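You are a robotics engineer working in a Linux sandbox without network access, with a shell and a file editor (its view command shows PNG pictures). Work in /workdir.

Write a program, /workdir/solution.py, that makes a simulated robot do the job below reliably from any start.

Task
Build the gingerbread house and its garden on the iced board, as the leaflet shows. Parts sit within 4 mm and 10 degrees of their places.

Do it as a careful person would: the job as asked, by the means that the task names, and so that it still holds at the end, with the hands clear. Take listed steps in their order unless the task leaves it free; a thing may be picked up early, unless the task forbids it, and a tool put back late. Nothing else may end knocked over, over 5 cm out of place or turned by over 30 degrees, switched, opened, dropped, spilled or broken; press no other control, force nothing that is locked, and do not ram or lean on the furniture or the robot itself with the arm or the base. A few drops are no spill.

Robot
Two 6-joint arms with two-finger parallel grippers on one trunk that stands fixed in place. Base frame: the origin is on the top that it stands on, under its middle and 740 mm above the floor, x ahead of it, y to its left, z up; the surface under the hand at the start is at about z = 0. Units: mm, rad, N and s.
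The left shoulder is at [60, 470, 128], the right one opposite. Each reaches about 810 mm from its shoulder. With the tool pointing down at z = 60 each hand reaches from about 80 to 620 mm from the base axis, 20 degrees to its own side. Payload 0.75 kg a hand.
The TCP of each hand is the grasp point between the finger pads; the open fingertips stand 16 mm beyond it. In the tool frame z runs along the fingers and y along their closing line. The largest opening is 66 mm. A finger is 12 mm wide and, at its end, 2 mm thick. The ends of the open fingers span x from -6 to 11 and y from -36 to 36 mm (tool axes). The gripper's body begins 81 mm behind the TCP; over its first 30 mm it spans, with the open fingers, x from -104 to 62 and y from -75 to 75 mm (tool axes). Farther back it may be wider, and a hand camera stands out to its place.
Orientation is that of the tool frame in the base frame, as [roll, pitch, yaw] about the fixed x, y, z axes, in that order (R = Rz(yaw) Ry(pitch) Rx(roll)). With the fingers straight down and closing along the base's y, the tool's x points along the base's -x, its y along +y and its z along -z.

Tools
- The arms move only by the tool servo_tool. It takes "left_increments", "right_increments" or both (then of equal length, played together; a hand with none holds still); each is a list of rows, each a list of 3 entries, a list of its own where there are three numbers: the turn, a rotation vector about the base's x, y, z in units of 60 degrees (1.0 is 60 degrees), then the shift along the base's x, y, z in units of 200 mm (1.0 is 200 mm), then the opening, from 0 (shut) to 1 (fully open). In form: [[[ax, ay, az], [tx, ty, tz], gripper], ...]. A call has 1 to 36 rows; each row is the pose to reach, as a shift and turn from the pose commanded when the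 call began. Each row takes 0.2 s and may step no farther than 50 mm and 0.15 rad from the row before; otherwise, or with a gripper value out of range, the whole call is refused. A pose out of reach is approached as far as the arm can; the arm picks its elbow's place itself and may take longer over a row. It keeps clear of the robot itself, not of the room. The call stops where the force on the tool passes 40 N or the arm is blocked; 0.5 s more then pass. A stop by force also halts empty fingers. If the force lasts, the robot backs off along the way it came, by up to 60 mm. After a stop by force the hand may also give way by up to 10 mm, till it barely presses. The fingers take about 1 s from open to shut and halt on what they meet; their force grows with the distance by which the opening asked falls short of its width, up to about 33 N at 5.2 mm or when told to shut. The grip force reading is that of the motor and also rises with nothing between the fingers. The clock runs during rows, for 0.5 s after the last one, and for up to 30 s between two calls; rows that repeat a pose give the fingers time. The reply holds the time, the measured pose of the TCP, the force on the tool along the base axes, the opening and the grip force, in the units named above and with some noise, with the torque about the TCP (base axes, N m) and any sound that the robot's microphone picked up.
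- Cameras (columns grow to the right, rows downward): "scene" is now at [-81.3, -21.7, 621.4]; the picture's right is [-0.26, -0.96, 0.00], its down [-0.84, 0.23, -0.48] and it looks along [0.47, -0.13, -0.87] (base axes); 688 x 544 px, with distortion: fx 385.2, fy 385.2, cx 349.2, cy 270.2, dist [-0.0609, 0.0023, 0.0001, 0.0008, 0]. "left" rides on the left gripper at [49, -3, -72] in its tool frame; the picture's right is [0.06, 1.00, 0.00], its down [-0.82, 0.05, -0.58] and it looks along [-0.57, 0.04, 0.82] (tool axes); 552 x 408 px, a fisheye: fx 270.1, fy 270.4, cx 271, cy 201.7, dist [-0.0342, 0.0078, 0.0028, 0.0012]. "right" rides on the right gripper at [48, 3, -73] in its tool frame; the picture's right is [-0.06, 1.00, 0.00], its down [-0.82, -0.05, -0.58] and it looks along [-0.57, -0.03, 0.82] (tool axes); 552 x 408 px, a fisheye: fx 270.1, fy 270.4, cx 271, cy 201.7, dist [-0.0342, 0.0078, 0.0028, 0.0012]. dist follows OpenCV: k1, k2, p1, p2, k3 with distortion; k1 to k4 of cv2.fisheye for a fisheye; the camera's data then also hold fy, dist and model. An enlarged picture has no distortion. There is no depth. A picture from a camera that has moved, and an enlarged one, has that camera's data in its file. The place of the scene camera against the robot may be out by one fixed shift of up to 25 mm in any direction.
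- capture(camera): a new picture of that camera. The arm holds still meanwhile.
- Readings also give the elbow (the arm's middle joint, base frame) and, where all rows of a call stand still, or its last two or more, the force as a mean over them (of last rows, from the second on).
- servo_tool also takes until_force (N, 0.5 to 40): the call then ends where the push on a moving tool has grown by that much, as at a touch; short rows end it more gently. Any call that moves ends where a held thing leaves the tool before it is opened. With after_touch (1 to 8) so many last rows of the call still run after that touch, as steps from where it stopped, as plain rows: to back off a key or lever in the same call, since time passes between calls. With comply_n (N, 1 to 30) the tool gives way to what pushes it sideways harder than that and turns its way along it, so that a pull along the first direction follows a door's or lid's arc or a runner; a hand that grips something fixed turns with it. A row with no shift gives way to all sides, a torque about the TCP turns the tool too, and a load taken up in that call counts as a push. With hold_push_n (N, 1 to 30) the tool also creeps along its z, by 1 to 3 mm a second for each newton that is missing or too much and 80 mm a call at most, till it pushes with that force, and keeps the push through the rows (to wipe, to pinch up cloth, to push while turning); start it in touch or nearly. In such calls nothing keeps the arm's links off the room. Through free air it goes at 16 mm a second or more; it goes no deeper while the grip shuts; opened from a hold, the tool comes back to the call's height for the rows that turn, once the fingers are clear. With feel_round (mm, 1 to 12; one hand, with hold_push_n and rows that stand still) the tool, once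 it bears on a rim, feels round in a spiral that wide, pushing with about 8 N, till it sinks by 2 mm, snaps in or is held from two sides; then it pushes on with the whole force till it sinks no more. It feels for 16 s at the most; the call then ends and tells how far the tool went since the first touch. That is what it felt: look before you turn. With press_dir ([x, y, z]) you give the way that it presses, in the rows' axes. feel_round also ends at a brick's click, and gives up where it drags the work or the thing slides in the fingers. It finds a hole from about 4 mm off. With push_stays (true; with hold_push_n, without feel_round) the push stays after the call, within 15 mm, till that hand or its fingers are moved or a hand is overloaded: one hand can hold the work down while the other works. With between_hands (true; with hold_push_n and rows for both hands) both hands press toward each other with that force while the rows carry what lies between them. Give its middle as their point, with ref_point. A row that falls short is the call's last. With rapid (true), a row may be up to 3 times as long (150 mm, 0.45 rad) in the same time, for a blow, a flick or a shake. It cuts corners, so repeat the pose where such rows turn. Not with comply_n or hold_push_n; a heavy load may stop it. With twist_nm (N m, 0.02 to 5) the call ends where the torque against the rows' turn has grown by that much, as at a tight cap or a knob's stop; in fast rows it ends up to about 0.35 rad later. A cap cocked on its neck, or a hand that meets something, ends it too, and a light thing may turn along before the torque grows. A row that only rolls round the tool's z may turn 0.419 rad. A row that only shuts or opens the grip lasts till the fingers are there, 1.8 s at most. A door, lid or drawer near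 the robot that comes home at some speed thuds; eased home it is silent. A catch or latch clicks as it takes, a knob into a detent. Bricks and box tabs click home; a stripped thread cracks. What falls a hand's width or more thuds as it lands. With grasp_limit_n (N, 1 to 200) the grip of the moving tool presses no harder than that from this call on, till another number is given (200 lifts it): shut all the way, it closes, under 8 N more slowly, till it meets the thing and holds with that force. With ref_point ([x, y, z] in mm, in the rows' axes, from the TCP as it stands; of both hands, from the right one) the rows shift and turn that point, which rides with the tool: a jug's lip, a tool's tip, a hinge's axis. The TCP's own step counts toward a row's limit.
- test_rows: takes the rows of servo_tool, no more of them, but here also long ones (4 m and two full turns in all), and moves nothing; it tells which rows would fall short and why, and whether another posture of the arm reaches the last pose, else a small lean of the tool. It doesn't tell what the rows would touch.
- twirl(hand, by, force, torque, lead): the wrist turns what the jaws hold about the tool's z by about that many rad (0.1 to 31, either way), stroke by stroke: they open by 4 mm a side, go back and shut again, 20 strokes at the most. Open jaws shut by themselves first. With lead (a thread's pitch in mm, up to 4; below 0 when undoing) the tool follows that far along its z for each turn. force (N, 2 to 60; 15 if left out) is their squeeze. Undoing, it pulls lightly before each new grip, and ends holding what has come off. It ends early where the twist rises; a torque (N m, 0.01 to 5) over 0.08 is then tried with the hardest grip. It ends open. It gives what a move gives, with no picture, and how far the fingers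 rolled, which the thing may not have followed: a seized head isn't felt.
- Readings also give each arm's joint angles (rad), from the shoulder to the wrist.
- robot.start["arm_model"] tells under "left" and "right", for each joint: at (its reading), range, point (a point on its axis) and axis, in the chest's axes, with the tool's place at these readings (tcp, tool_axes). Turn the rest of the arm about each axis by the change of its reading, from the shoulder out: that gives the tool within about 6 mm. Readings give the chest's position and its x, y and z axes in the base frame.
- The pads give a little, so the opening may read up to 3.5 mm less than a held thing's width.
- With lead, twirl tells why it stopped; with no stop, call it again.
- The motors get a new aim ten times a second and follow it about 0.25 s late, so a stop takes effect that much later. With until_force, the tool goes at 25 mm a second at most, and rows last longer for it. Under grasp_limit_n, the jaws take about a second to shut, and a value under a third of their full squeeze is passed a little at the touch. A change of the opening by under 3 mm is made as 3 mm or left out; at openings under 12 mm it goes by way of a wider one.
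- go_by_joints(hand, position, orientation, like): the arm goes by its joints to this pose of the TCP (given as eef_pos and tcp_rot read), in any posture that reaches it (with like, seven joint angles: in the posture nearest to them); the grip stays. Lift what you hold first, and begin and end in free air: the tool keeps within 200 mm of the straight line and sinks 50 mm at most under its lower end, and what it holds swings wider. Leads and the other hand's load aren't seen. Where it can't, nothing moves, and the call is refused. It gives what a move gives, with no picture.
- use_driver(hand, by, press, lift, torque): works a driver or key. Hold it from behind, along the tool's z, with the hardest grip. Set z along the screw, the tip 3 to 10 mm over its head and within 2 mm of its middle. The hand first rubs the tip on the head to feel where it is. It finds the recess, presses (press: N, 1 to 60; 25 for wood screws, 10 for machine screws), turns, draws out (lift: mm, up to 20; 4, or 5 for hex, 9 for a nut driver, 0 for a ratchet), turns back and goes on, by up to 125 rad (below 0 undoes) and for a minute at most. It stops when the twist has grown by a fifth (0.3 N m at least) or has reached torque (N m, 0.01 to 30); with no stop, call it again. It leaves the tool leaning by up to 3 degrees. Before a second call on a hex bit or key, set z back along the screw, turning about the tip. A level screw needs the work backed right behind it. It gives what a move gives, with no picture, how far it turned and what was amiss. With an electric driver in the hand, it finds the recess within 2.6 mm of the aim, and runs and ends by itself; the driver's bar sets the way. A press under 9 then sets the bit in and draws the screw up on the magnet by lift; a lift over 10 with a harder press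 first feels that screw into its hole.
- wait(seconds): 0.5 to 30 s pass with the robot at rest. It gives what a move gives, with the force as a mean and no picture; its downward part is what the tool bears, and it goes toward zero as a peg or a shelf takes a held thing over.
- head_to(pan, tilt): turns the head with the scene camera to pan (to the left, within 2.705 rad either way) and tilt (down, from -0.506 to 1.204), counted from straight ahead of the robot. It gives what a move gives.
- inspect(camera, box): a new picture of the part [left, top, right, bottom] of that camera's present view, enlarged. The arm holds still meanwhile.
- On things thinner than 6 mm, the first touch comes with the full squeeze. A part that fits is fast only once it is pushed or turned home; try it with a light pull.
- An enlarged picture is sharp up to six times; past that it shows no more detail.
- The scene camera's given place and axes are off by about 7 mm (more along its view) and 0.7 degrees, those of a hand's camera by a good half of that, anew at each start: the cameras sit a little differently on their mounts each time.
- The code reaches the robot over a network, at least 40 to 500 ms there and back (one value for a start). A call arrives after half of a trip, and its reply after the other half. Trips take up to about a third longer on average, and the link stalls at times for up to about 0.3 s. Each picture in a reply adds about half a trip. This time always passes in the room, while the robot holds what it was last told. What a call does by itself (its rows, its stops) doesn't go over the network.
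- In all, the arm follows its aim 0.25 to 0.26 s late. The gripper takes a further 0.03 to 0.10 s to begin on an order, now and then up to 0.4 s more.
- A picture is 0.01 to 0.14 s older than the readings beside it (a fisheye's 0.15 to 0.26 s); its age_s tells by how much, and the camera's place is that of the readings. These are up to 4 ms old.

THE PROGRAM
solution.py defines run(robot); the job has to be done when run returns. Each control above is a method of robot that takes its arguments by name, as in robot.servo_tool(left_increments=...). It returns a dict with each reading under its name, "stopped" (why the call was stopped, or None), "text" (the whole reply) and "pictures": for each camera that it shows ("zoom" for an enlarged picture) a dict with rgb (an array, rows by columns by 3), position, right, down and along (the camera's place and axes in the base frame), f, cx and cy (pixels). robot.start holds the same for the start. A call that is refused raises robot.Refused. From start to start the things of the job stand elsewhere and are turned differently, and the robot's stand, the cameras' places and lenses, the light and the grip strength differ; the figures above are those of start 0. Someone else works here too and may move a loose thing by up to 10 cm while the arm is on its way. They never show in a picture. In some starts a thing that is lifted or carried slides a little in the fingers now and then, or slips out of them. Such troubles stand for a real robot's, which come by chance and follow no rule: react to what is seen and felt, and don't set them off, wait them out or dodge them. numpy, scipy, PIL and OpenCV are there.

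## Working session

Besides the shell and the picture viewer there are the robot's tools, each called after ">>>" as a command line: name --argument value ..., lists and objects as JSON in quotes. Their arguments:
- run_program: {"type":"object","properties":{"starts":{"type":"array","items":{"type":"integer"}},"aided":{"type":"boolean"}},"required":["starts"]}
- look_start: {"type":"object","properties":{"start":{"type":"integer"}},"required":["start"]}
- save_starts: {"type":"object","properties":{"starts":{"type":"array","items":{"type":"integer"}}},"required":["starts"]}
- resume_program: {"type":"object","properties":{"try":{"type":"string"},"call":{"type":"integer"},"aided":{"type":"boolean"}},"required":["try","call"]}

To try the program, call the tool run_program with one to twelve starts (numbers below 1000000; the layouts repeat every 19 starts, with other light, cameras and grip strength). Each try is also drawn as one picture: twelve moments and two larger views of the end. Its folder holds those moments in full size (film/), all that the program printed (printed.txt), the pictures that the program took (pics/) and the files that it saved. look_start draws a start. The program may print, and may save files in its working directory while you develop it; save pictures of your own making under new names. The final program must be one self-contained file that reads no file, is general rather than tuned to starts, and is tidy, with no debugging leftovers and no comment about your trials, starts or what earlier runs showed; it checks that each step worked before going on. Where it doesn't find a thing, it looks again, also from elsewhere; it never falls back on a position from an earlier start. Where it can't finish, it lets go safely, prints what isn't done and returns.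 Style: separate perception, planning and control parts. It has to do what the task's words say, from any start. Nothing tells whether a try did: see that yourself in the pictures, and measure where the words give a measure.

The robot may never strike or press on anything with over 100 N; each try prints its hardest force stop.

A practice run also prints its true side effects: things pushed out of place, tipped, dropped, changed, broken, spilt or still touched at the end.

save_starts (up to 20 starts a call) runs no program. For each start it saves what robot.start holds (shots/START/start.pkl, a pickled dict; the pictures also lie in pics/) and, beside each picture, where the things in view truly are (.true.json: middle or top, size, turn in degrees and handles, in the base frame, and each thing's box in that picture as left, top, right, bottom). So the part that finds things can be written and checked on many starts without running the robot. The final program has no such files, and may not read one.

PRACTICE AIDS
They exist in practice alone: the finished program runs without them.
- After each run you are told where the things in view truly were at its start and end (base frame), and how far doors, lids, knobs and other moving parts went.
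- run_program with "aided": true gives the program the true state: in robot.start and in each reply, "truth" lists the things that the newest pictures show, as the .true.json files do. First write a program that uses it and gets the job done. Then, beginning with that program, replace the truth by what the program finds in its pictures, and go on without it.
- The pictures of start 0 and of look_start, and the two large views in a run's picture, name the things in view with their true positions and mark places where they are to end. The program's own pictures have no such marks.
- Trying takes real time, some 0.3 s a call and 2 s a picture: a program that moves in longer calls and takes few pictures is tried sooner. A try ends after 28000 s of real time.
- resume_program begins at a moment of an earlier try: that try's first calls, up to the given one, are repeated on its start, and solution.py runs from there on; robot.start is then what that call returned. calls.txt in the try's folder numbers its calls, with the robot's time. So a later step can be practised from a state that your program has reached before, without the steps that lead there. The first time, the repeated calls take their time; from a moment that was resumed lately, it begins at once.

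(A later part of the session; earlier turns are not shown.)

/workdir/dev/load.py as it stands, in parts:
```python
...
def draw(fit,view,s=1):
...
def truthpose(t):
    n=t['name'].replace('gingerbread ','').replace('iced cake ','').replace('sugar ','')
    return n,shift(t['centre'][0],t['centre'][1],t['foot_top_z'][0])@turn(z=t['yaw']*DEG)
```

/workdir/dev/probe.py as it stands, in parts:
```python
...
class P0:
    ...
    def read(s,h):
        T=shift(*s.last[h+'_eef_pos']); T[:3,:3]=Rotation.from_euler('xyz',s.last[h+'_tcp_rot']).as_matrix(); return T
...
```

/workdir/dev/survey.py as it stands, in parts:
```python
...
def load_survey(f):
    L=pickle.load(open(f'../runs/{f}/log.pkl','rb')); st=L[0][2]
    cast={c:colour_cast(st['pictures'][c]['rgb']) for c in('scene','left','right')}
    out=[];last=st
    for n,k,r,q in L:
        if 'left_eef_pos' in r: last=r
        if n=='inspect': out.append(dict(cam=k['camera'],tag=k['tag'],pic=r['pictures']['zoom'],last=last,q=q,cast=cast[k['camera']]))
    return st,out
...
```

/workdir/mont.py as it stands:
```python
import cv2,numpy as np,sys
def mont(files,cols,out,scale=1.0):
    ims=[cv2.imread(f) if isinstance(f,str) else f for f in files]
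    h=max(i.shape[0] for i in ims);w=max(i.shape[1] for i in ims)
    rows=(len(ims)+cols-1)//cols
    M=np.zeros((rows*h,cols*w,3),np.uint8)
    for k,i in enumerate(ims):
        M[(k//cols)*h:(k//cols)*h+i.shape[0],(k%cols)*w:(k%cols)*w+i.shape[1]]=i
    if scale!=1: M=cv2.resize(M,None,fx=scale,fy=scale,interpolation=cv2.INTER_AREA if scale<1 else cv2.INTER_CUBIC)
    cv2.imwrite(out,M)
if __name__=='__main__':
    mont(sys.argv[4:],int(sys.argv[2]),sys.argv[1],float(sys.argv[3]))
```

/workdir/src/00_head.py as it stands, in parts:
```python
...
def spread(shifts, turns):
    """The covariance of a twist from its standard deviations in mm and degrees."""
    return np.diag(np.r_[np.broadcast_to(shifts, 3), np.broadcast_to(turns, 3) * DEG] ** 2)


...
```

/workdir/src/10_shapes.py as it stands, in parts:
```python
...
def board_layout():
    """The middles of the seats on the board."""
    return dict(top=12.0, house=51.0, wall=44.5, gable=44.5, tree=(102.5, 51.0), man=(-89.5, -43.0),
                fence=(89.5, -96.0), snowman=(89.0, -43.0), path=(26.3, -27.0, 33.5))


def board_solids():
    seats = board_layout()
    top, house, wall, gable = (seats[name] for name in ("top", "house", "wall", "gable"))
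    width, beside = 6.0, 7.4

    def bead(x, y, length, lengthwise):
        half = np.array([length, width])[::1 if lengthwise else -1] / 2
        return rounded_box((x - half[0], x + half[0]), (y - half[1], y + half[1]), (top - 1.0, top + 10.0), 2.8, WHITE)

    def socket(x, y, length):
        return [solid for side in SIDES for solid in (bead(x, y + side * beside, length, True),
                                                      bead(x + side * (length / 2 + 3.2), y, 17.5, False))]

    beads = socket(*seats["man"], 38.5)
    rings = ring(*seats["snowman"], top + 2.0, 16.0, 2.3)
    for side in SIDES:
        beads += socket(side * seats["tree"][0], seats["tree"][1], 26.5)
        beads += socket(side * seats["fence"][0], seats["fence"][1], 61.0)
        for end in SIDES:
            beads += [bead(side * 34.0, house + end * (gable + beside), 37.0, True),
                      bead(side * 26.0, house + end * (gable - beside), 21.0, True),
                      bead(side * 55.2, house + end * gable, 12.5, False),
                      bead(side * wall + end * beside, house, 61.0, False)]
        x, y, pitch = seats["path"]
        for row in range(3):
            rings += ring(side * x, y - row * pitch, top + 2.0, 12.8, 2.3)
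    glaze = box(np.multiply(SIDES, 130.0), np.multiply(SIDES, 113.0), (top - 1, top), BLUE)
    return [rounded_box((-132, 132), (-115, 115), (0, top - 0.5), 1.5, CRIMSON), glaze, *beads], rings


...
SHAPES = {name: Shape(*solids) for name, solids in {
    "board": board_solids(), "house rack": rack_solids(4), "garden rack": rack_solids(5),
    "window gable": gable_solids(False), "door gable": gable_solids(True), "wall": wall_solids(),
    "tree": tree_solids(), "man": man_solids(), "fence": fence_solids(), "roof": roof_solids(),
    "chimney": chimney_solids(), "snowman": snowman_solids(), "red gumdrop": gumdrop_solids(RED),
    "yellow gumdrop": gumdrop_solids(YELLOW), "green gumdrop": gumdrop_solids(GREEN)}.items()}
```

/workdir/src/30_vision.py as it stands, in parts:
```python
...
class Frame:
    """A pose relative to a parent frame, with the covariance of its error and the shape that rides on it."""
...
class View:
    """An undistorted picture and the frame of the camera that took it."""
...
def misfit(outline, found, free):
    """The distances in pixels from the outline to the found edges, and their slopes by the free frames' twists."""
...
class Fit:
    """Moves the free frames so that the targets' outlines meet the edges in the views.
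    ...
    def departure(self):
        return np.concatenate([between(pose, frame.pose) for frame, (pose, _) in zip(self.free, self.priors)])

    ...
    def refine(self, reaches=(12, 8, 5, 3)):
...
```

```bash
cd /workdir; cat dev/load.py dev/survey.py dev/probe.py; cat solution.py | tail -120
```

```text
import glob,pickle,json,sys,os,time
sys.path.append('/workdir')
from mont import mont
for _f in sorted(glob.glob('/workdir/src/[0-9]*.py')): exec(compile(open(_f).read(),_f,'exec'),globals())
np.set_printoptions(suppress=True,linewidth=220,precision=2)
def campose(p):
    T=np.eye(4); U,_,V=np.linalg.svd(np.c_[p['right'],p['down'],p['along']]); T[:3,:3]=U@V; T[:3,3]=p['position']; return T
def draw(fit,view,s=1):
    im=cv2.resize(view.rgb[:,:,::-1].astype(np.uint8),None,fx=s,fy=s,interpolation=cv2.INTER_CUBIC)
    for o,found,w in fit.matches:
        if o.view is view:
            px=view.project(apply(o.body.world,o.points))[0]; e=misfit(o,found,[])[0]
            for p,ee,ww in zip(px,e,w):
                c=(0,255,0) if ww>0 and abs(ee)<1.5 else (0,160,255) if ww>0 else (255,0,255)
                q=(p+.5)*s-.5
                cv2.circle(im,(int(q[0]*8),int(q[1]*8)),8,c,-1,cv2.LINE_AA,3)
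    return im
def truthpose(t):
    n=t['name'].replace('gingerbread ','').replace('iced cake ','').replace('sugar ','')
    return n,shift(t['centre'][0],t['centre'][1],t['foot_top_z'][0])@turn(z=t['yaw']*DEG)
from load import *
def rpose(r,h):
    T=shift(*r[h+'_eef_pos']); T[:3,:3]=Rotation.from_euler('xyz',r[h+'_tcp_rot']).as_matrix(); return T
def load_survey(f):
    L=pickle.load(open(f'../runs/{f}/log.pkl','rb')); st=L[0][2]
    cast={c:colour_cast(st['pictures'][c]['rgb']) for c in('scene','left','right')}
    out=[];last=st
    for n,k,r,q in L:
        if 'left_eef_pos' in r: last=r
        if n=='inspect': out.append(dict(cam=k['camera'],tag=k['tag'],pic=r['pictures']['zoom'],last=last,q=q,cast=cast[k['camera']]))
    return st,out
if __name__=='__main__':
  R={}
  for f in ('007_start14','007_start4'):
    st,O=load_survey(f)
    board=Frame(truthpose(st['truth'][0])[1],None,SHAPES['board'])
    ims=[]
    for o in O:
        if o['tag']!='board': continue
        h=o['cam']; C=campose(o['pic'])
        if h=='scene': fr=Frame(C,spread(20,1)); cam=fr
        else:
            T=rpose(o['last'],h); fr=Frame(T,spread(10,3)); cam=Frame(inverse(T)@C,parent=fr)
        v=View(o['pic'],cam,o['cast'])
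        fit=Fit([fr],[(v,[board])],[board]).slide(70).refine((20,12,8,5,3))
        d=fit.departure(); m,n=fit.support(board); o['fit']=cam.world; o['ok']=m>.55*n; fit.accept()
        print(h[0],m,n,fr.pose[:3,3]-fit.priors[0][0][:3,3],fr.pose[:3,:3]@d[3:]/DEG,np.sqrt(np.diag(fr.doubt))[:3]) if f=='007_start14' and len(ims)%3==0 else 0
        ims.append(draw(fit,v))
    print(f,sum(o.get('ok',0) for o in O),len(ims))
    R[f]=[(o.get('fit'),o.get('ok')) for o in O]
  pickle.dump(R,open('surveyfit.pkl','wb'))
  mont(ims[1::8],5,'../v/a.png',.7)
import pickle,time
LOG=[]
LK={'left':Linkage([60,470,128]),'right':Linkage([60,-470,128])}
class P0:
    def __init__(s,robot):
        s.r=robot; s.last=robot.start; s.g={'left':1.,'right':1.}; s.q={}
        LOG.append(('start',{},robot.start,{}))
        for h in LK: s.anchor(h,s.read(h))
    def anchor(s,h,T):
        s.q[h]=LK[h].joints(T)
        s.call('go_by_joints',hand=h,position=T[:3,3].tolist(),orientation=Rotation.from_matrix(T[:3,:3]).as_euler('xyz').tolist())
    def read(s,h):
        T=shift(*s.last[h+'_eef_pos']); T[:3,:3]=Rotation.from_euler('xyz',s.last[h+'_tcp_rot']).as_matrix(); return T
    def call(s,name,tag=None,**k):
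        r=getattr(s.r,name)(**k)
        if 'left_eef_pos' in r: s.last=r
        LOG.append((name,dict(k,tag=tag),r,dict(s.q))); return r
    def rows(s,h,Ts):
        T0=LK[h].tool(s.q[h])
        return [[(Rotation.from_matrix(T[:3,:3]@T0[:3,:3].T).as_rotvec()/(60*DEG)).tolist(),((T[:3,3]-T0[:3,3])/200).tolist(),s.g[h]] for T in Ts]
    def go(s,h,T,g=None,hold=1,step=40):
        if g is not None: s.g[h]=g
        q=LK[h].joints(T)
        if joint_room(q)<0: print('unreachable',h,T[:3,3],q); return False
        A=LK[h].tool(np.linspace(s.q[h],q,41)); d=np.array([between(a,b) for a,b in zip(A,A[1:])])
        n=int(40*max(np.linalg.norm(d[:,:3],axis=1).max()/step,np.linalg.norm(d[:,3:],axis=1).max()/.13))+1
        Q=np.r_[np.linspace(s.q[h],q,n+1)[1:],[q]*hold]
        for i in range(0,len(Q),20):
            rows=s.rows(h,LK[h].tool(Q[i:i+20])); s.q[h]=Q[i:i+20][-1]
            r=s.call('servo_tool',**{h+'_increments':rows})
            if 'out of reach' in r['text'] or r['stopped']:
                print([l for l in r['text'].split('\n') if 'out of reach' in l],r['stopped'],T[:3,3]); s.anchor(h,s.read(h)); return False
        return True
    def zoom(s,p,half,tag):
        c=s.r.start['pictures']['scene']
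        d=np.array(p)-c['position']; x=d@c['right']/(d@c['along']); y=d@c['down']/(d@c['along']); r2=x*x+y*y; k=1+c['dist'][0]*r2+c['dist'][1]*r2*r2
        u=c['cx']+c['f']*x*k; v=c['cy']+c['f']*y*k; w=half*c['f']/(d@c['along'])
        return s.call('inspect',tag=tag,camera='scene',box=[max(0,int(u-w*1.27)),max(0,int(v-w)),min(688,int(u+w*1.27)),min(544,int(v+w))])
    def hand(s,h,tag,box=(130,20,420,230)):
        return s.call('inspect',tag=tag,camera=h,box=list(box))
def run(robot):
    a=P0(robot)
    try: main(robot,a)
    finally: pickle.dump(LOG,open('log.pkl','wb'))

    def jacobian(self, joints):
        """The tool's twist, in its own axes, for each joint's turn."""
        axes, elbow, wrist, tool = self.links(joints)
        levers = tool[:3, 3] - np.array([self.shoulder, self.shoulder, elbow, wrist, wrist, wrist])
        return np.c_[np.cross(axes, levers) @ tool[:3, :3], axes @ tool[:3, :3]].T

    def loads(self, joints):
        """The weight that each joint bears, as a share of the most that it can come to."""
        axes, elbow, wrist, tool = self.links(joints)
        hand = wrist + 70 * tool[:3, 2] - 8 * tool[:3, 0]
        masses = [(0.8, (self.shoulder + 2 * elbow) / 3, 2), (0.85, (elbow + wrist) / 2, 3), (0.85, hand, 6)]
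        pivots = [self.shoulder, self.shoulder, elbow, wrist, wrist, wrist]
        torques = [sum(mass * np.cross(UP, place - pivot) @ axis for mass, place, joint_count in masses
                       if joint < joint_count) for joint, (axis, pivot) in enumerate(zip(axes, pivots))]
        return np.array(torques) / [1, 1100, 440, 60, 60, 60]

    def joints(self, tool):
        """The joint angles for a tool pose, with the elbow up and the wrist pitched forward."""
        reach = tool[..., :3, 3] - TOOL * tool[..., :3, 2] - self.shoulder
        upper, lean = np.linalg.norm(UPPER_ARM), np.arctan2(UPPER_ARM[0], UPPER_ARM[2])
        bend = np.arccos(np.clip(((reach ** 2).sum(-1) - upper ** 2 - FOREARM ** 2) / (2 * upper * FOREARM), -1, 1))
        waist = np.arctan2(reach[..., 1], reach[..., 0])
        shoulder = (np.arctan2(np.hypot(reach[..., 0], reach[..., 1]), reach[..., 2]) - lean
                    - np.arctan2(FOREARM * np.sin(bend), upper + FOREARM * np.cos(bend)))
        rest = about(1, -shoulder - bend - lean) @ about(2, -waist) @ tool[..., :3, :3]
        return np.stack([waist, shoulder, bend + lean, np.arctan2(rest[..., 1, 2], rest[..., 0, 2]),
                         np.arccos(np.clip(rest[..., 2, 2], -1, 1)), np.arctan2(rest[..., 2, 1], -rest[..., 2, 0])], -1)


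def joint_room(joints):
    """How far the joint that is nearest to a limit is from it; below zero the pose is out of reach."""
    return np.minimum(joints - JOINT_LOW, JOINT_HIGH - joints).min(-1)
import pickle,time
LOG=[]
LK={'left':Linkage([60,470,128]),'right':Linkage([60,-470,128])}
class P0:
    def __init__(s,robot):
        s.r=robot; s.last=robot.start; s.g={'left':1.,'right':1.}; s.q={}
        LOG.append(('start',{},robot.start,{}))
        for h in LK: s.anchor(h,s.read(h))
    def anchor(s,h,T):
        s.q[h]=LK[h].joints(T)
        s.call('go_by_joints',hand=h,position=T[:3,3].tolist(),orientation=Rotation.from_matrix(T[:3,:3]).as_euler('xyz').tolist())
    def read(s,h):
        T=shift(*s.last[h+'_eef_pos']); T[:3,:3]=Rotation.from_euler('xyz',s.last[h+'_tcp_rot']).as_matrix(); return T
    def call(s,name,tag=None,**k):
        r=getattr(s.r,name)(**k)
        if 'left_eef_pos' in r: s.last=r
        LOG.append((name,dict(k,tag=tag),r,dict(s.q))); return r
    def rows(s,h,Ts):
        T0=LK[h].tool(s.q[h])
        return [[(Rotation.from_matrix(T[:3,:3]@T0[:3,:3].T).as_rotvec()/(60*DEG)).tolist(),((T[:3,3]-T0[:3,3])/200).tolist(),s.g[h]] for T in Ts]
    def go(s,h,T,g=None,hold=1,step=40):
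        if g is not None: s.g[h]=g
        q=LK[h].joints(T)
        if joint_room(q)<0: print('unreachable',h,T[:3,3],q); return False
        A=LK[h].tool(np.linspace(s.q[h],q,41)); d=np.array([between(a,b) for a,b in zip(A,A[1:])])
        n=int(40*max(np.linalg.norm(d[:,:3],axis=1).max()/step,np.linalg.norm(d[:,3:],axis=1).max()/.13))+1
        Q=np.r_[np.linspace(s.q[h],q,n+1)[1:],[q]*hold]
        for i in range(0,len(Q),20):
            rows=s.rows(h,LK[h].tool(Q[i:i+20])); s.q[h]=Q[i:i+20][-1]
            r=s.call('servo_tool',**{h+'_increments':rows})
            if 'out of reach' in r['text'] or r['stopped']:
                print([l for l in r['text'].split('\n') if 'out of reach' in l],r['stopped'],T[:3,3]); s.anchor(h,s.read(h)); return False
        return True
    def zoom(s,p,half,tag):
        c=s.r.start['pictures']['scene']
        d=np.array(p)-c['position']; x=d@c['right']/(d@c['along']); y=d@c['down']/(d@c['along']); r2=x*x+y*y; k=1+c['dist'][0]*r2+c['dist'][1]*r2*r2
        u=c['cx']+c['f']*x*k; v=c['cy']+c['f']*y*k; w=half*c['f']/(d@c['along'])
        return s.call('inspect',tag=tag,camera='scene',box=[max(0,int(u-w*1.27)),max(0,int(v-w)),min(688,int(u+w*1.27)),min(544,int(v+w))])
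    def hand(s,h,tag,box=(130,20,420,230)):
        return s.call('inspect',tag=tag,camera=h,box=list(box))
def run(robot):
    a=P0(robot)
    try: main(robot,a)
    finally: pickle.dump(LOG,open('log.pkl','wb'))
def main(robot,a):
    rng=np.random.default_rng(1)
    T=robot.start['truth']
    B=np.array(T[0]['centre'],float)
    a.go('left',shift(300,400,250)@TOOL_DOWN); a.go('right',shift(300,-450,250)@TOOL_DOWN)
    a.zoom(B,140,'board')
    for t in T[1:]:
        if not any(x in t['name'] for x in('wall','fence')) or t is T[3]: a.zoom(t['centre'],max(t['size'])*.5+35,t['name'])
    a.go('left',shift(300,100,250)@TOOL_DOWN)
    for P in ([280,0,260],[200,0,200],[100,0,100],[60,0,250]):
      for R in (turn(y=-.9),turn()):
        r=a.call('test_rows',left_increments=a.rows('left',[shift(*P)@R@TOOL_DOWN])); print(P,r['text'],list(r))
    for h,sg in (('left',1),('right',-1)):
        n=0
        while n<22:
            P=B+[rng.uniform(-90,110),rng.uniform(-100,100),rng.uniform(45,160)]
            d=unit(np.r_[(P-LK[h].shoulder)[:2],0]); tl=rng.uniform(0,1.0); az=np.arctan2(d[1],d[0])+rng.uniform(-1,1)
            Tt=shift(*P)@turn(z=az)@turn(y=-tl)@turn(z=rng.uniform(-np.pi,np.pi))@TOOL_DOWN
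            cam=apply(Tt,[49,0,-72]); ray=Tt[:3,:3]@[-.45,0,.89]
            if ray[2]>-.45: continue
            hit=cam-ray*(cam[2]-12)/ray[2]
            body=apply(Tt,[[x,y,-81] for x in(-104,62) for y in(-75,75)])
            if joint_room(LK[h].joints(Tt))<0 or np.abs(hit-B)[:2].max()>80 or body[:,2].min()<125: continue
            up=shift(z=max(0,170-P[2]))@Tt
            if joint_room(LK[h].joints(up))<0: continue
            n+=1
            if a.go(h,up,g=rng.choice([.1,.3,.6,1.])) and a.go(h,Tt):
                a.hand(h,'board')
            a.go(h,up)
            if n%2==0: a.hand(h,'board')
        for t in T[1:]:
            if sg*t['centre'][1]<0 or t is T[3] or t is T[1]: continue
            P=np.array(t['centre'][:2]+[t['foot_top_z'][1]+45]); P[2]=max(P[2],150 if any(x in t['name'] for x in('wall','gable','fence','tree','d man')) else 70)
            m=0
            for _ in range(200):
                d=unit(np.r_[(P-LK[h].shoulder)[:2],0]); az=np.arctan2(d[1],d[0])+rng.uniform(-1,1)
                Tt=shift(*P)@turn(z=az)@turn(y=-rng.uniform(0,.4))@turn(z=rng.uniform(-1.6,1.6))@TOOL_DOWN
                up=shift(z=max(0,170-P[2]))@Tt
                if joint_room(LK[h].joints(Tt))<0 or joint_room(LK[h].joints(up))<0: continue
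                if a.go(h,up,g=1.) and a.go(h,Tt): a.hand(h,t['name'])
                a.go(h,up); m+=1
                if m==2: break
        a.go(h,shift(300,sg*400,250)@TOOL_DOWN)
```

View /workdir/start0/pics/000_scene.png

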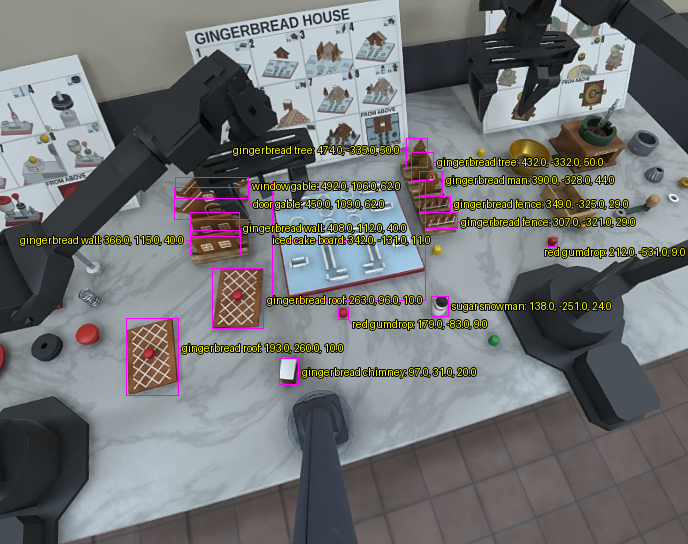

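```bash
cd /workdir; ls runs/002_start2; cat runs/007_start14/printed.txt | head -40; python3 -c "
from mont import mont
mont(['runs/002_start2/l%d.png'%i for i in range(9)],3,'v/a.png',0.7)"; cat shots/14/pics/000_scene.true.json | head -60
```

```text
board.png
calls.txt
chim.png
film
film.png
l0.png
l1.png
l2.png
l3.png
l4.png
l5.png
l6.png
l7.png
l8.png
leaf.png
pics
printed.txt
rackL.png
rackR.png
roof.png
snow.png
solution.py
[280, 0, 260] left hand would fall short: row 1 (row 1: the arm would meet the robot's body; short by 29.0 mm and 0.262 rad; no clear posture reaches the last pose from here; it does with the tool turned by [-0.227, 0.367, -0.297] rad about the base axes) ['stopped', 'text', 'left hand would fall short', 'truth', 'pictures']
[280, 0, 260] left hand would fall short: row 1 (row 1: the arm is stretched; short by 12.0 mm and 0.0 rad; no clear posture reaches the last pose from here; it does with the tool turned by [-0.524, 0.0, 0.0] rad about the base axes) ['stopped', 'text', 'left hand would fall short', 'truth', 'pictures']
[200, 0, 200] left hand would fall short: row 1 (row 1: the arm would meet the robot's body; short by 73.0 mm and 0.436 rad; no clear posture reaches the last pose from here) ['stopped', 'text', 'left hand would fall short', 'truth', 'pictures']
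[200, 0, 200] every row is in reach ['stopped', 'text', 'every row is in reach', 'truth', 'pictures']
[100, 0, 100] left hand would fall short: row 1 (row 1: the arm would meet the robot's body; short by 167.0 mm and 0.559 rad; no clear posture reaches the last pose from here) ['stopped', 'text', 'left hand would fall short', 'truth', 'pictures']
[100, 0, 100] left hand would fall short: row 1 (row 1: the arm would meet the robot's body; short by 86.0 mm and 0.0 rad; no clear posture reaches the last pose from here; it does with the tool turned by [-0.367, 0.367, 0.0] rad about the base axes) ['stopped', 'text', 'left hand would fall short', 'truth', 'pictures']
[60, 0, 250] left hand would fall short: row 1 (row 1: the arm would meet the robot's body; short by 169.0 mm and 0.593 rad; no clear posture reaches the last pose from here) ['stopped', 'text', 'left hand would fall short', 'truth', 'pictures']
[60, 0, 250] left hand would fall short: row 1 (row 1: the arm would meet the robot's body; short by 110.0 mm and 0.0 rad; no clear posture reaches the last pose from here) ['stopped', 'text', 'left hand would fall short', 'truth', 'pictures']
["right hand out of reach, approached as far as the arm can: row 11 (row 11: the arm would meet the robot's body; short by 35.0 mm and 0.14 rad)"] None [109. -21. 170.]
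["right hand out of reach, approached as far as the arm can: row 1 (row 1: the arm would meet the robot's body; short by 33.0 mm and 0.122 rad)"] None [109. -21. 170.]
["right hand out of reach, approached as far as the arm can: row 1 (row 1: the arm would meet the robot's body; short by 33.0 mm and 0.122 rad)"] None [109. -21. 170.]
["right hand out of reach, approached as far as the arm can: row 1 (row 1: the arm would meet the robot's body; short by 33.0 mm and 0.122 rad)"] None [109. -21. 170.]
{"time_s": 0.0, "things": [{"name": "iced cake board", "centre": [313.0, -98.0, 11.0], "size": [264.0, 230.0, 22.0], "yaw": -87.0, "tilt": 0, "foot_top_z": [0.0, 22.0], "box": [333, 216, 463, 311]}, {"name": "window gable", "centre": [452.0, 150.0, 62.0], "size": [148.0, 7.0, 104.0], "yaw": -84.0, "tilt": 0, "foot_top_z": [10.0, 114.0], "box": [254, 178, 318, 204]}, {"name": "door gable", "centre": [410.0, 145.0, 62.0], "size": [148.0, 7.0, 104.0], "yaw": -84.0, "tilt": 0, "foot_top_z": [10.0, 114.0], "box": [253, 193, 318, 224]}, {"name": "gingerbread wall", "centre": [327.0, 136.0, 40.0], "size": [77.0, 7.0, 60.0], "yaw": -84.0, "tilt": 0, "foot_top_z": [10.0, 70.0], "box": [266, 235, 306, 254]}, {"name": "gingerbread wall", "centre": [368.0, 141.0, 40.0], "size": [77.0, 7.0, 60.0], "yaw": -84.0, "tilt": 0, "foot_top_z": [10.0, 70.0], "box": [266, 220, 305, 238]}, {"name": "gingerbread roof", "centre": [205.0, 157.0, 10.0], "size": [82.0, 118.0, 20.0], "yaw": 109.0, "tilt": 0, "foot_top_z": [0.0, 20.0], "box": [250, 275, 300, 336]}, {"name": "gingerbread roof", "centre": [199.0, 307.0, 10.0], "size": [82.0, 118.0, 20.0], "yaw": -177.0, "tilt": 0, "foot_top_z": [0.0, 20.0], "box": [171, 287, 233, 326]}, {"name": "gingerbread chimney", "centre": [345.0, 245.0, 20.0], "size": [34.0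, 24.0, 40.0], "yaw": -146.0, "tilt": 0, "foot_top_z": [0.0, 40.0], "box": [231, 232, 251, 255]}, {"name": "gingerbread tree", "centre": [410.0, -285.0, 50.0], "size": [50.0, 7.0, 80.0], "yaw": -90.0, "tilt": 0, "foot_top_z": [10.0, 90.0], "box": [460, 202, 483, 224]}, {"name": "gingerbread tree", "centre": [452.0, -285.0, 50.0], "size": [50.0, 7.0, 80.0], "yaw": -90.0, "tilt": 0, "foot_top_z": [10.0, 90.0], "box": [458, 188, 480, 210]}, {"name": "gingerbread man", "centre": [368.0, -285.0, 44.0], "size": [49.0, 7.0, 68.0], "yaw": -90.0, "tilt": 0, "foot_top_z": [10.0, 79.0], "box": [465, 219, 490, 239]}, {"name": "sugar snowman", "centre": [220.0, -350.0, 24.0], "size": [25.0, 25.0, 48.0], "yaw": 44.0, "tilt": 0, "foot_top_z": [0.0, 48.0], "box": [509, 287, 527, 304]}, {"name": "gingerbread fence", "centre": [284.0, -285.0, 29.0], "size": [58.0, 7.0, 38.0], "yaw": -90.0, "tilt": 0, "foot_top_z": [10.0, 48.0], "box": [466, 261, 498, 270]}, {"name": "gingerbread fence", "centre": [326.0, -285.0, 29.0], "size": [58.0, 7.0, 38.0], "yaw": -90.0, "tilt": 0, "foot_top_z": [10.0, 48.0], "box": [463, 244, 494, 254]}, {"name": "red gumdrop", "centre": [109.0, -21.0, 9.0], "size": [18.0, 18.0, 17.0], "yaw": -95.0, "tilt": 0, "foot_top_z": [0.0, 17.0], "box": [355, 345, 364, 355]}, {"name": "red gumdrop", "centre": [502.0, -328.0, 9.0], "size": [18.0, 18.0, 17.0], "yaw": 136.0, "tilt": 0, "foot_top_z": [0.0, 17.0], "box": [478, 193, 484, 202]}]}
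```

View /workdir/v/a.png

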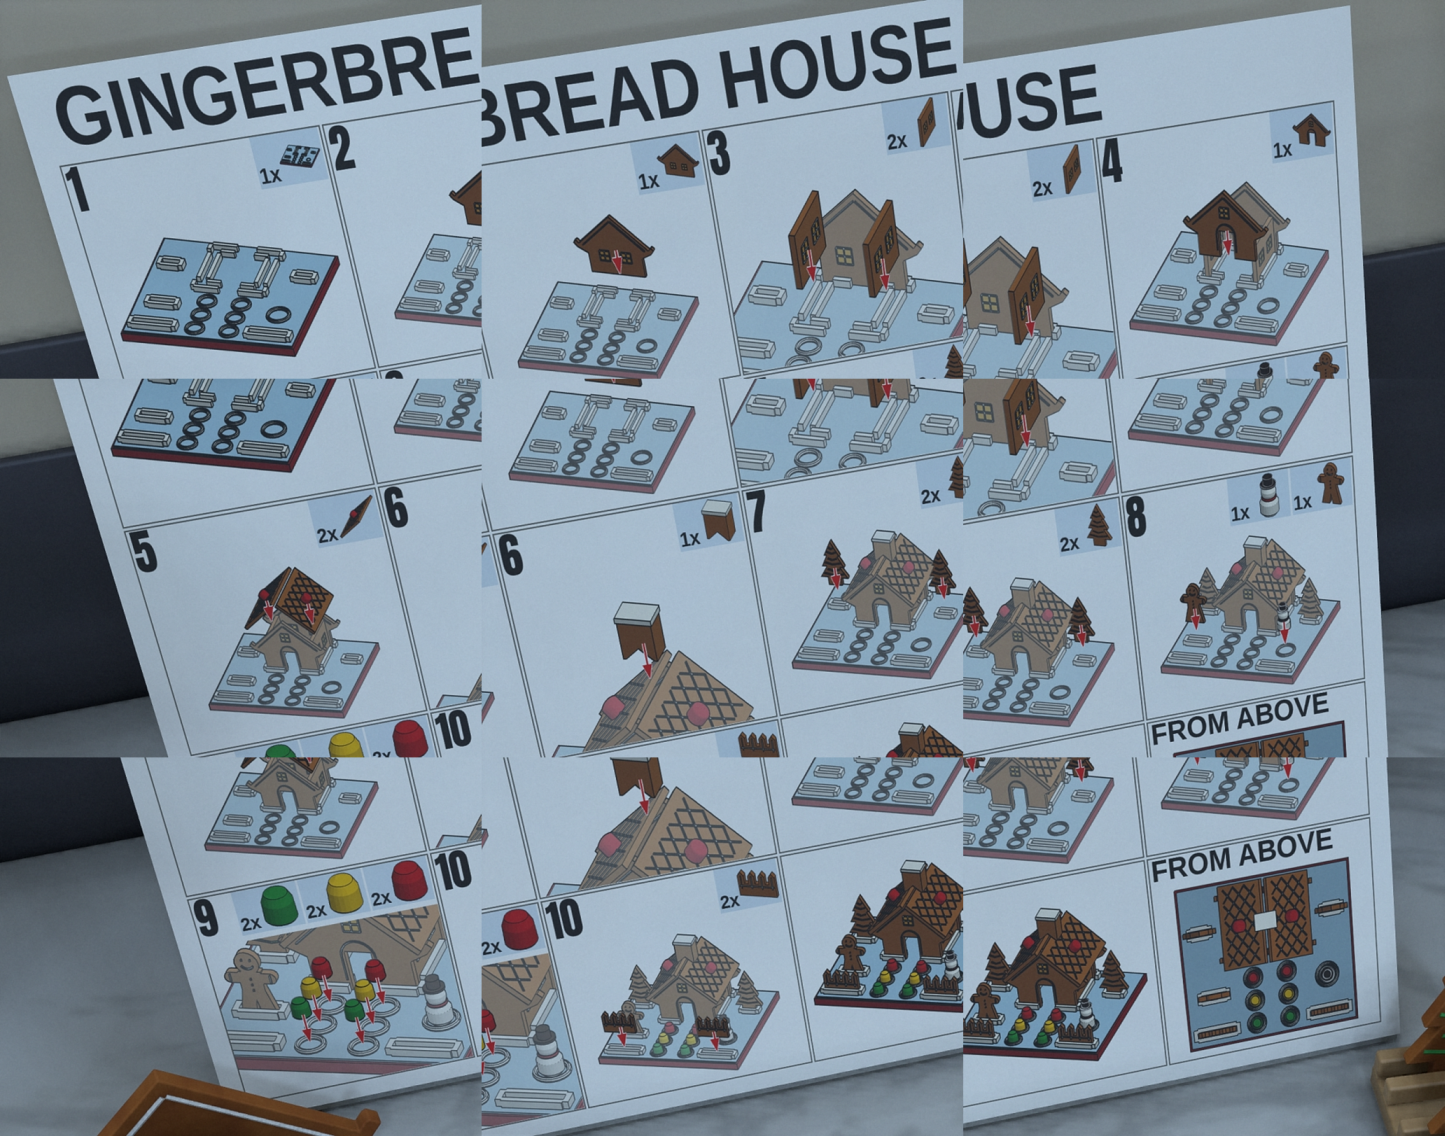

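```bash
cd /workdir/dev; cat > calib.py <<'EOF'
"""Fit the float literals of chosen shape functions to pictures."""
import ast,re
from load import *
import load
SRC='/workdir/src/10_shapes.py'
class Params:
    def __init__(s,funcs,names,builder=None):
        s.src=open(SRC).read(); s.names=names
        tree=ast.parse(s.src); s.nodes=[]; s.p=[]
        lines=s.src.split('\n')
        class Tr(ast.NodeTransformer):
            def visit_Constant(_,n):
                if isinstance(n.value,float):
                    s.nodes.append((n.lineno,n.col_offset,n.end_col_offset)); s.p.append(n.value)
                    return ast.copy_location(ast.parse(f'P[{len(s.p)-1}]',mode='eval').body,n)
                return n
        body=[]
        for n in tree.body:
            if isinstance(n,ast.FunctionDef) and n.name in funcs: n=Tr().visit(n)
            if isinstance(n,ast.Assign) and getattr(n.targets[0],'id','')=='SHAPES':
                s.exprs={k.value:compile(ast.Expression(v),'x','eval') for k,v in zip(n.value.generators[0].iter.func.value.keys,n.value.generators[0].iter.func.value.values)}; continue
            body.append(n)
        tree.body=body; ast.fix_missing_locations(tree)
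        s.p=np.array(s.p); s.p0=s.p.copy(); s.env=dict(vars(load)); s.env['P']=s.p; exec(compile(tree,'x','exec'),s.env)
    def solids(s,name,p):
        s.env['P']=p; return eval(s.exprs[name],s.env)
    def pts(s,name,p):
        a,b=s.solids(name,p); return np.concatenate([x for x,_ in [*a,*b]])
    def rebuild(s):
        s.D={}
        for n in s.names:
            SHAPES[n].__init__(*s.solids(n,s.p)); base=SHAPES[n].points
            s.D[id(SHAPES[n])]=np.stack([(s.pts(n,s.p+1e-3*e)-base)/1e-3 for e in np.eye(len(s.p))],-1)
    def step(s,fits,sigma=2.0,scale=1.5):
        n=len(s.p); H=np.eye(n)/sigma**2; g=(s.p0-s.p)/sigma**2; E=[]
        for fit in fits:
            m=6*len(fit.free); A=np.zeros((m+n,m+n)); b=np.zeros(m+n)
            A[:m,:m]=fit.prior_weight; b[:m]=-fit.prior_weight@fit.departure()
            for o,found,sure in fit.matches:
                e,J=misfit(o,found,fit.free); Jp=np.zeros((len(e),n)); sh=o.body.shape
                if id(sh) in s.D:
                    D=s.D[id(sh)]; a,c=D[sh.edge_points[o.edges,0]],D[sh.edge_points[o.edges,1]]
                    dp=a+(c-a)*o.shares[:,None,None]
                    Jp=np.einsum('ni,nik->nk',misfit(o._replace(body=(tmp:=Frame(o.body.world))),found,[tmp])[1][:,:3],dp)
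                    E.append(e[sure>0])
                J=np.c_[J,Jp]; w=sure/(1+(e/scale)**2)**2/1.5**2
                A+=J.T@(J*w[:,None]); b+=J.T@(e*w)
            K=np.linalg.solve(A[:m,:m],A[:m,m:]) if m else np.zeros((0,n))
            H+=A[m:,m:]-A[m:,:m]@K; g+=b[m:]-K.T@b[:m]
        s.p=s.p+np.linalg.solve(H,g); s.sd=np.sqrt(np.diag(np.linalg.inv(H))); s.rebuild()
        E=np.concatenate(E); return len(E),np.median(np.abs(E)),(np.abs(E)<1.5).mean()
    def text(s,sd=False):
        lines=s.src.split('\n')
        for (l,a,b),v,v0,d in sorted(zip(s.nodes,s.p,s.p0,s.sd),reverse=True):
            lines[l-1]=lines[l-1][:a]+(f'{v:.2f}[{v0}|{d:.2f}]' if sd else f'{v:.1f}')+lines[l-1][b:]
        return '\n'.join(lines[l-1] for l in sorted({n[0] for n in s.nodes})) if sd else '\n'.join(lines)
    def save(s): open(SRC,'w').write(s.text())
EOF
cat > cal_board.py <<'EOF'
from calib import *
from survey import *
R=pickle.load(open('surveyfit.pkl','rb')); fits=[]
for f in R:
    st,O=load_survey(f); board=Frame(truthpose(st['truth'][0])[1],None,SHAPES['board'])
    for o,(T,ok) in zip(O,R[f]):
        if ok:
            fr=Frame(T,spread(20,3)); v=View(o['pic'],fr,o['cast']); fits.append(Fit([fr],[(v,[board])],[board]))
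    del st,O
print(len(fits))
P=Params(['board_layout','board_solids'],['board']); P.rebuild()
for it,(reach,sc) in enumerate([(8,4),(6,3),(5,2),(4,1.5),(4,1.5)]):
    for f in fits: f.refine((reach,))
    print(P.step(fits,scale=sc),flush=True)
print(P.text(True))
if 'save' in sys.argv: P.save()
for f in fits: f.refine((3,))
mont([draw(f,f.sights[0][0],1.5) for f in fits[3::17]],3,'../v/a.png',.75)
EOF
time python3 cal_board.py
```

```text
98
(56094, np.float64(0.8297398784982446), np.float64(0.7858772774271758))
(55307, np.float64(0.16159907332831888), np.float64(0.9957871517167809))
(55801, np.float64(0.15732370858854533), np.float64(0.9961111808032114))
(55959, np.float64(0.1544874582322887), np.float64(0.996676137886667))
(55905, np.float64(0.15434796259119926), np.float64(0.9961363026562919))
    return dict(top=12.96[12.0|0.34], house=50.13[51.0|0.02], wall=43.57[44.5|0.02], gable=43.57[44.5|0.02], tree=(101.19[102.5|0.03], 50.12[51.0|0.03]), man=(-88.15[89.5|0.04], -42.00[43.0|0.03]),
                fence=(88.14[89.5|0.03], -94.10[96.0|0.02]), snowman=(88.14[89.0|0.03], -42.00[43.0|0.03]), path=(26.05[26.3|0.01], -25.99[27.0|0.02], 33.04[33.5|0.01]))
    width, beside = 6.31[6.0|0.02], 7.18[7.4|0.01]
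        return rounded_box((x - half[0], x + half[0]), (y - half[1], y + half[1]), (top - 0.66[1.0|0.06], top + 8.65[10.0|0.06]), 2.55[2.8|0.05], WHITE)
                                                      bead(x + side * (length / 2 + 2.93[3.2|0.05]), y, 16.45[17.5|0.06], False))]
    beads = socket(*seats["man"], 38.48[38.5|0.10])
    rings = ring(*seats["snowman"], top + 2.22[2.0|0.08], 16.24[16.0|0.02], 2.55[2.3|0.01])
        beads += socket(side * seats["tree"][0], seats["tree"][1], 26.42[26.5|0.10])
        beads += socket(side * seats["fence"][0], seats["fence"][1], 60.49[61.0|0.10])
            beads += [bead(side * 33.63[34.0|0.04], house + end * (gable + beside), 36.89[37.0|0.08], True),
                      bead(side * 25.59[26.0|0.03], house + end * (gable - beside), 20.85[21.0|0.07], True),
                      bead(side * 54.24[55.2|0.03], house + end * gable, 11.83[12.5|0.08], False),
                      bead(side * wall + end * beside, house, 59.94[61.0|0.07], False)]
            rings += ring(side * x, y - row * pitch, top + 2.15[2.0|0.05], 12.74[12.8|0.01], 2.58[2.3|0.01])
    glaze = box(np.multiply(SIDES, 129.19[130.0|0.03]), np.multiply(SIDES, 112.16[113.0|0.02]), (top - 1, top), BLUE)
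    return [rounded_box((-132, 132), (-115, 115), (0, top - 1.40[0.5|0.27]), 1.37[1.5|0.32], CRIMSON), glaze, *beads], rings
real	0m15.025s
user	0m24.548s
sys	0m0.843s
```

```bash
cd /workdir/dev; python3 - <<'EOF'
s=open('../src/10_shapes.py').read()
for a,b in [("top=12.0, house=51.0, wall=44.5, gable=44.5, tree=(102.5, 51.0), man=(-89.5, -43.0)","top=12.6, house=50.0, wall=43.5, gable=43.5, tree=(101.0, 50.0), man=(-88.0, -42.0)"),
("fence=(89.5, -96.0), snowman=(89.0, -43.0), path=(26.3, -27.0, 33.5)","fence=(88.0, -94.0), snowman=(88.0, -42.0), path=(26.0, -26.0, 33.0)"),
("width, beside = 6.0, 7.4","width, beside = 6.3, 7.2"),("(top - 1.0, top + 10.0), 2.8","(top - 0.7, top + 8.7), 2.5"),("length / 2 + 3.2), y, 17.5","length / 2 + 2.9), y, 16.4"),
("top + 2.0, 16.0, 2.3","top + 2.2, 16.2, 2.5"),("61.0)\n","60.4)\n"),("side * 34.0","side * 33.6"),("side * 26.0","side * 25.6"),("side * 55.2, house + end * gable, 12.5","side * 54.2, house + end * gable, 11.8"),("house, 61.0, False","house, 59.9, False"),
("top + 2.0, 12.8, 2.3","top + 2.2, 12.7, 2.6"),("SIDES, 130.0","SIDES, 129.0"),("SIDES, 113.0","SIDES, 112.0"),("(0, top - 0.5), 1.5","(0, top - 0.8), 1.4")]:
    assert a in s,a
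    s=s.replace(a,b)
open('../src/10_shapes.py','w').write(s)
EOF
python3 survey.py | tail -3; python3 cal_board.py
```

```text
r 564 716 [-2.42 -1.38  0.21] [-0.46  3.    0.36] [0.37 0.29 0.14]
007_start14 66 67
007_start4 62 67
128
(69923, np.float64(0.2048647612385024), np.float64(0.9936215551392246))
(70966, np.float64(0.15804104058060586), np.float64(0.9949694219767212))
(70982, np.float64(0.157692895457143), np.float64(0.9953650221182835))
(70763, np.float64(0.15614585463260858), np.float64(0.9960855249212159))
(70872, np.float64(0.1556344559862055), np.float64(0.9961903149339655))
    return dict(top=12.52[12.6|0.32], house=50.13[50.0|0.02], wall=43.58[43.5|0.01], gable=43.58[43.5|0.01], tree=(101.18[101.0|0.03], 50.13[50.0|0.02]), man=(-88.15[88.0|0.03], -42.01[42.0|0.02]),
                fence=(88.15[88.0|0.03], -94.11[94.0|0.02]), snowman=(88.15[88.0|0.03], -41.99[42.0|0.03]), path=(26.05[26.0|0.01], -25.99[26.0|0.02], 33.04[33.0|0.01]))
    width, beside = 6.29[6.3|0.01], 7.18[7.2|0.00]
        return rounded_box((x - half[0], x + half[0]), (y - half[1], y + half[1]), (top - 0.69[0.7|0.05], top + 8.66[8.7|0.05]), 2.54[2.5|0.04], WHITE)
                                                      bead(x + side * (length / 2 + 2.93[2.9|0.04]), y, 16.46[16.4|0.05], False))]
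    beads = socket(*seats["man"], 38.49[38.5|0.09])
    rings = ring(*seats["snowman"], top + 2.20[2.2|0.07], 16.25[16.2|0.01], 2.55[2.5|0.01])
        beads += socket(side * seats["tree"][0], seats["tree"][1], 26.43[26.5|0.08])
        beads += socket(side * seats["fence"][0], seats["fence"][1], 60.51[60.4|0.08])
            beads += [bead(side * 33.62[33.6|0.03], house + end * (gable + beside), 36.87[37.0|0.07], True),
                      bead(side * 25.59[25.6|0.03], house + end * (gable - beside), 20.86[21.0|0.06], True),
                      bead(side * 54.24[54.2|0.02], house + end * gable, 11.85[11.8|0.06], False),
                      bead(side * wall + end * beside, house, 59.96[59.9|0.06], False)]
            rings += ring(side * x, y - row * pitch, top + 2.16[2.2|0.04], 12.74[12.7|0.01], 2.58[2.6|0.00])
    glaze = box(np.multiply(SIDES, 129.19[129.0|0.02]), np.multiply(SIDES, 112.17[112.0|0.02]), (top - 1, top), BLUE)
    return [rounded_box((-132, 132), (-115, 115), (0, top - 1.46[0.8|0.23]), 1.27[1.4|0.27], CRIMSON), glaze, *beads], rings
```

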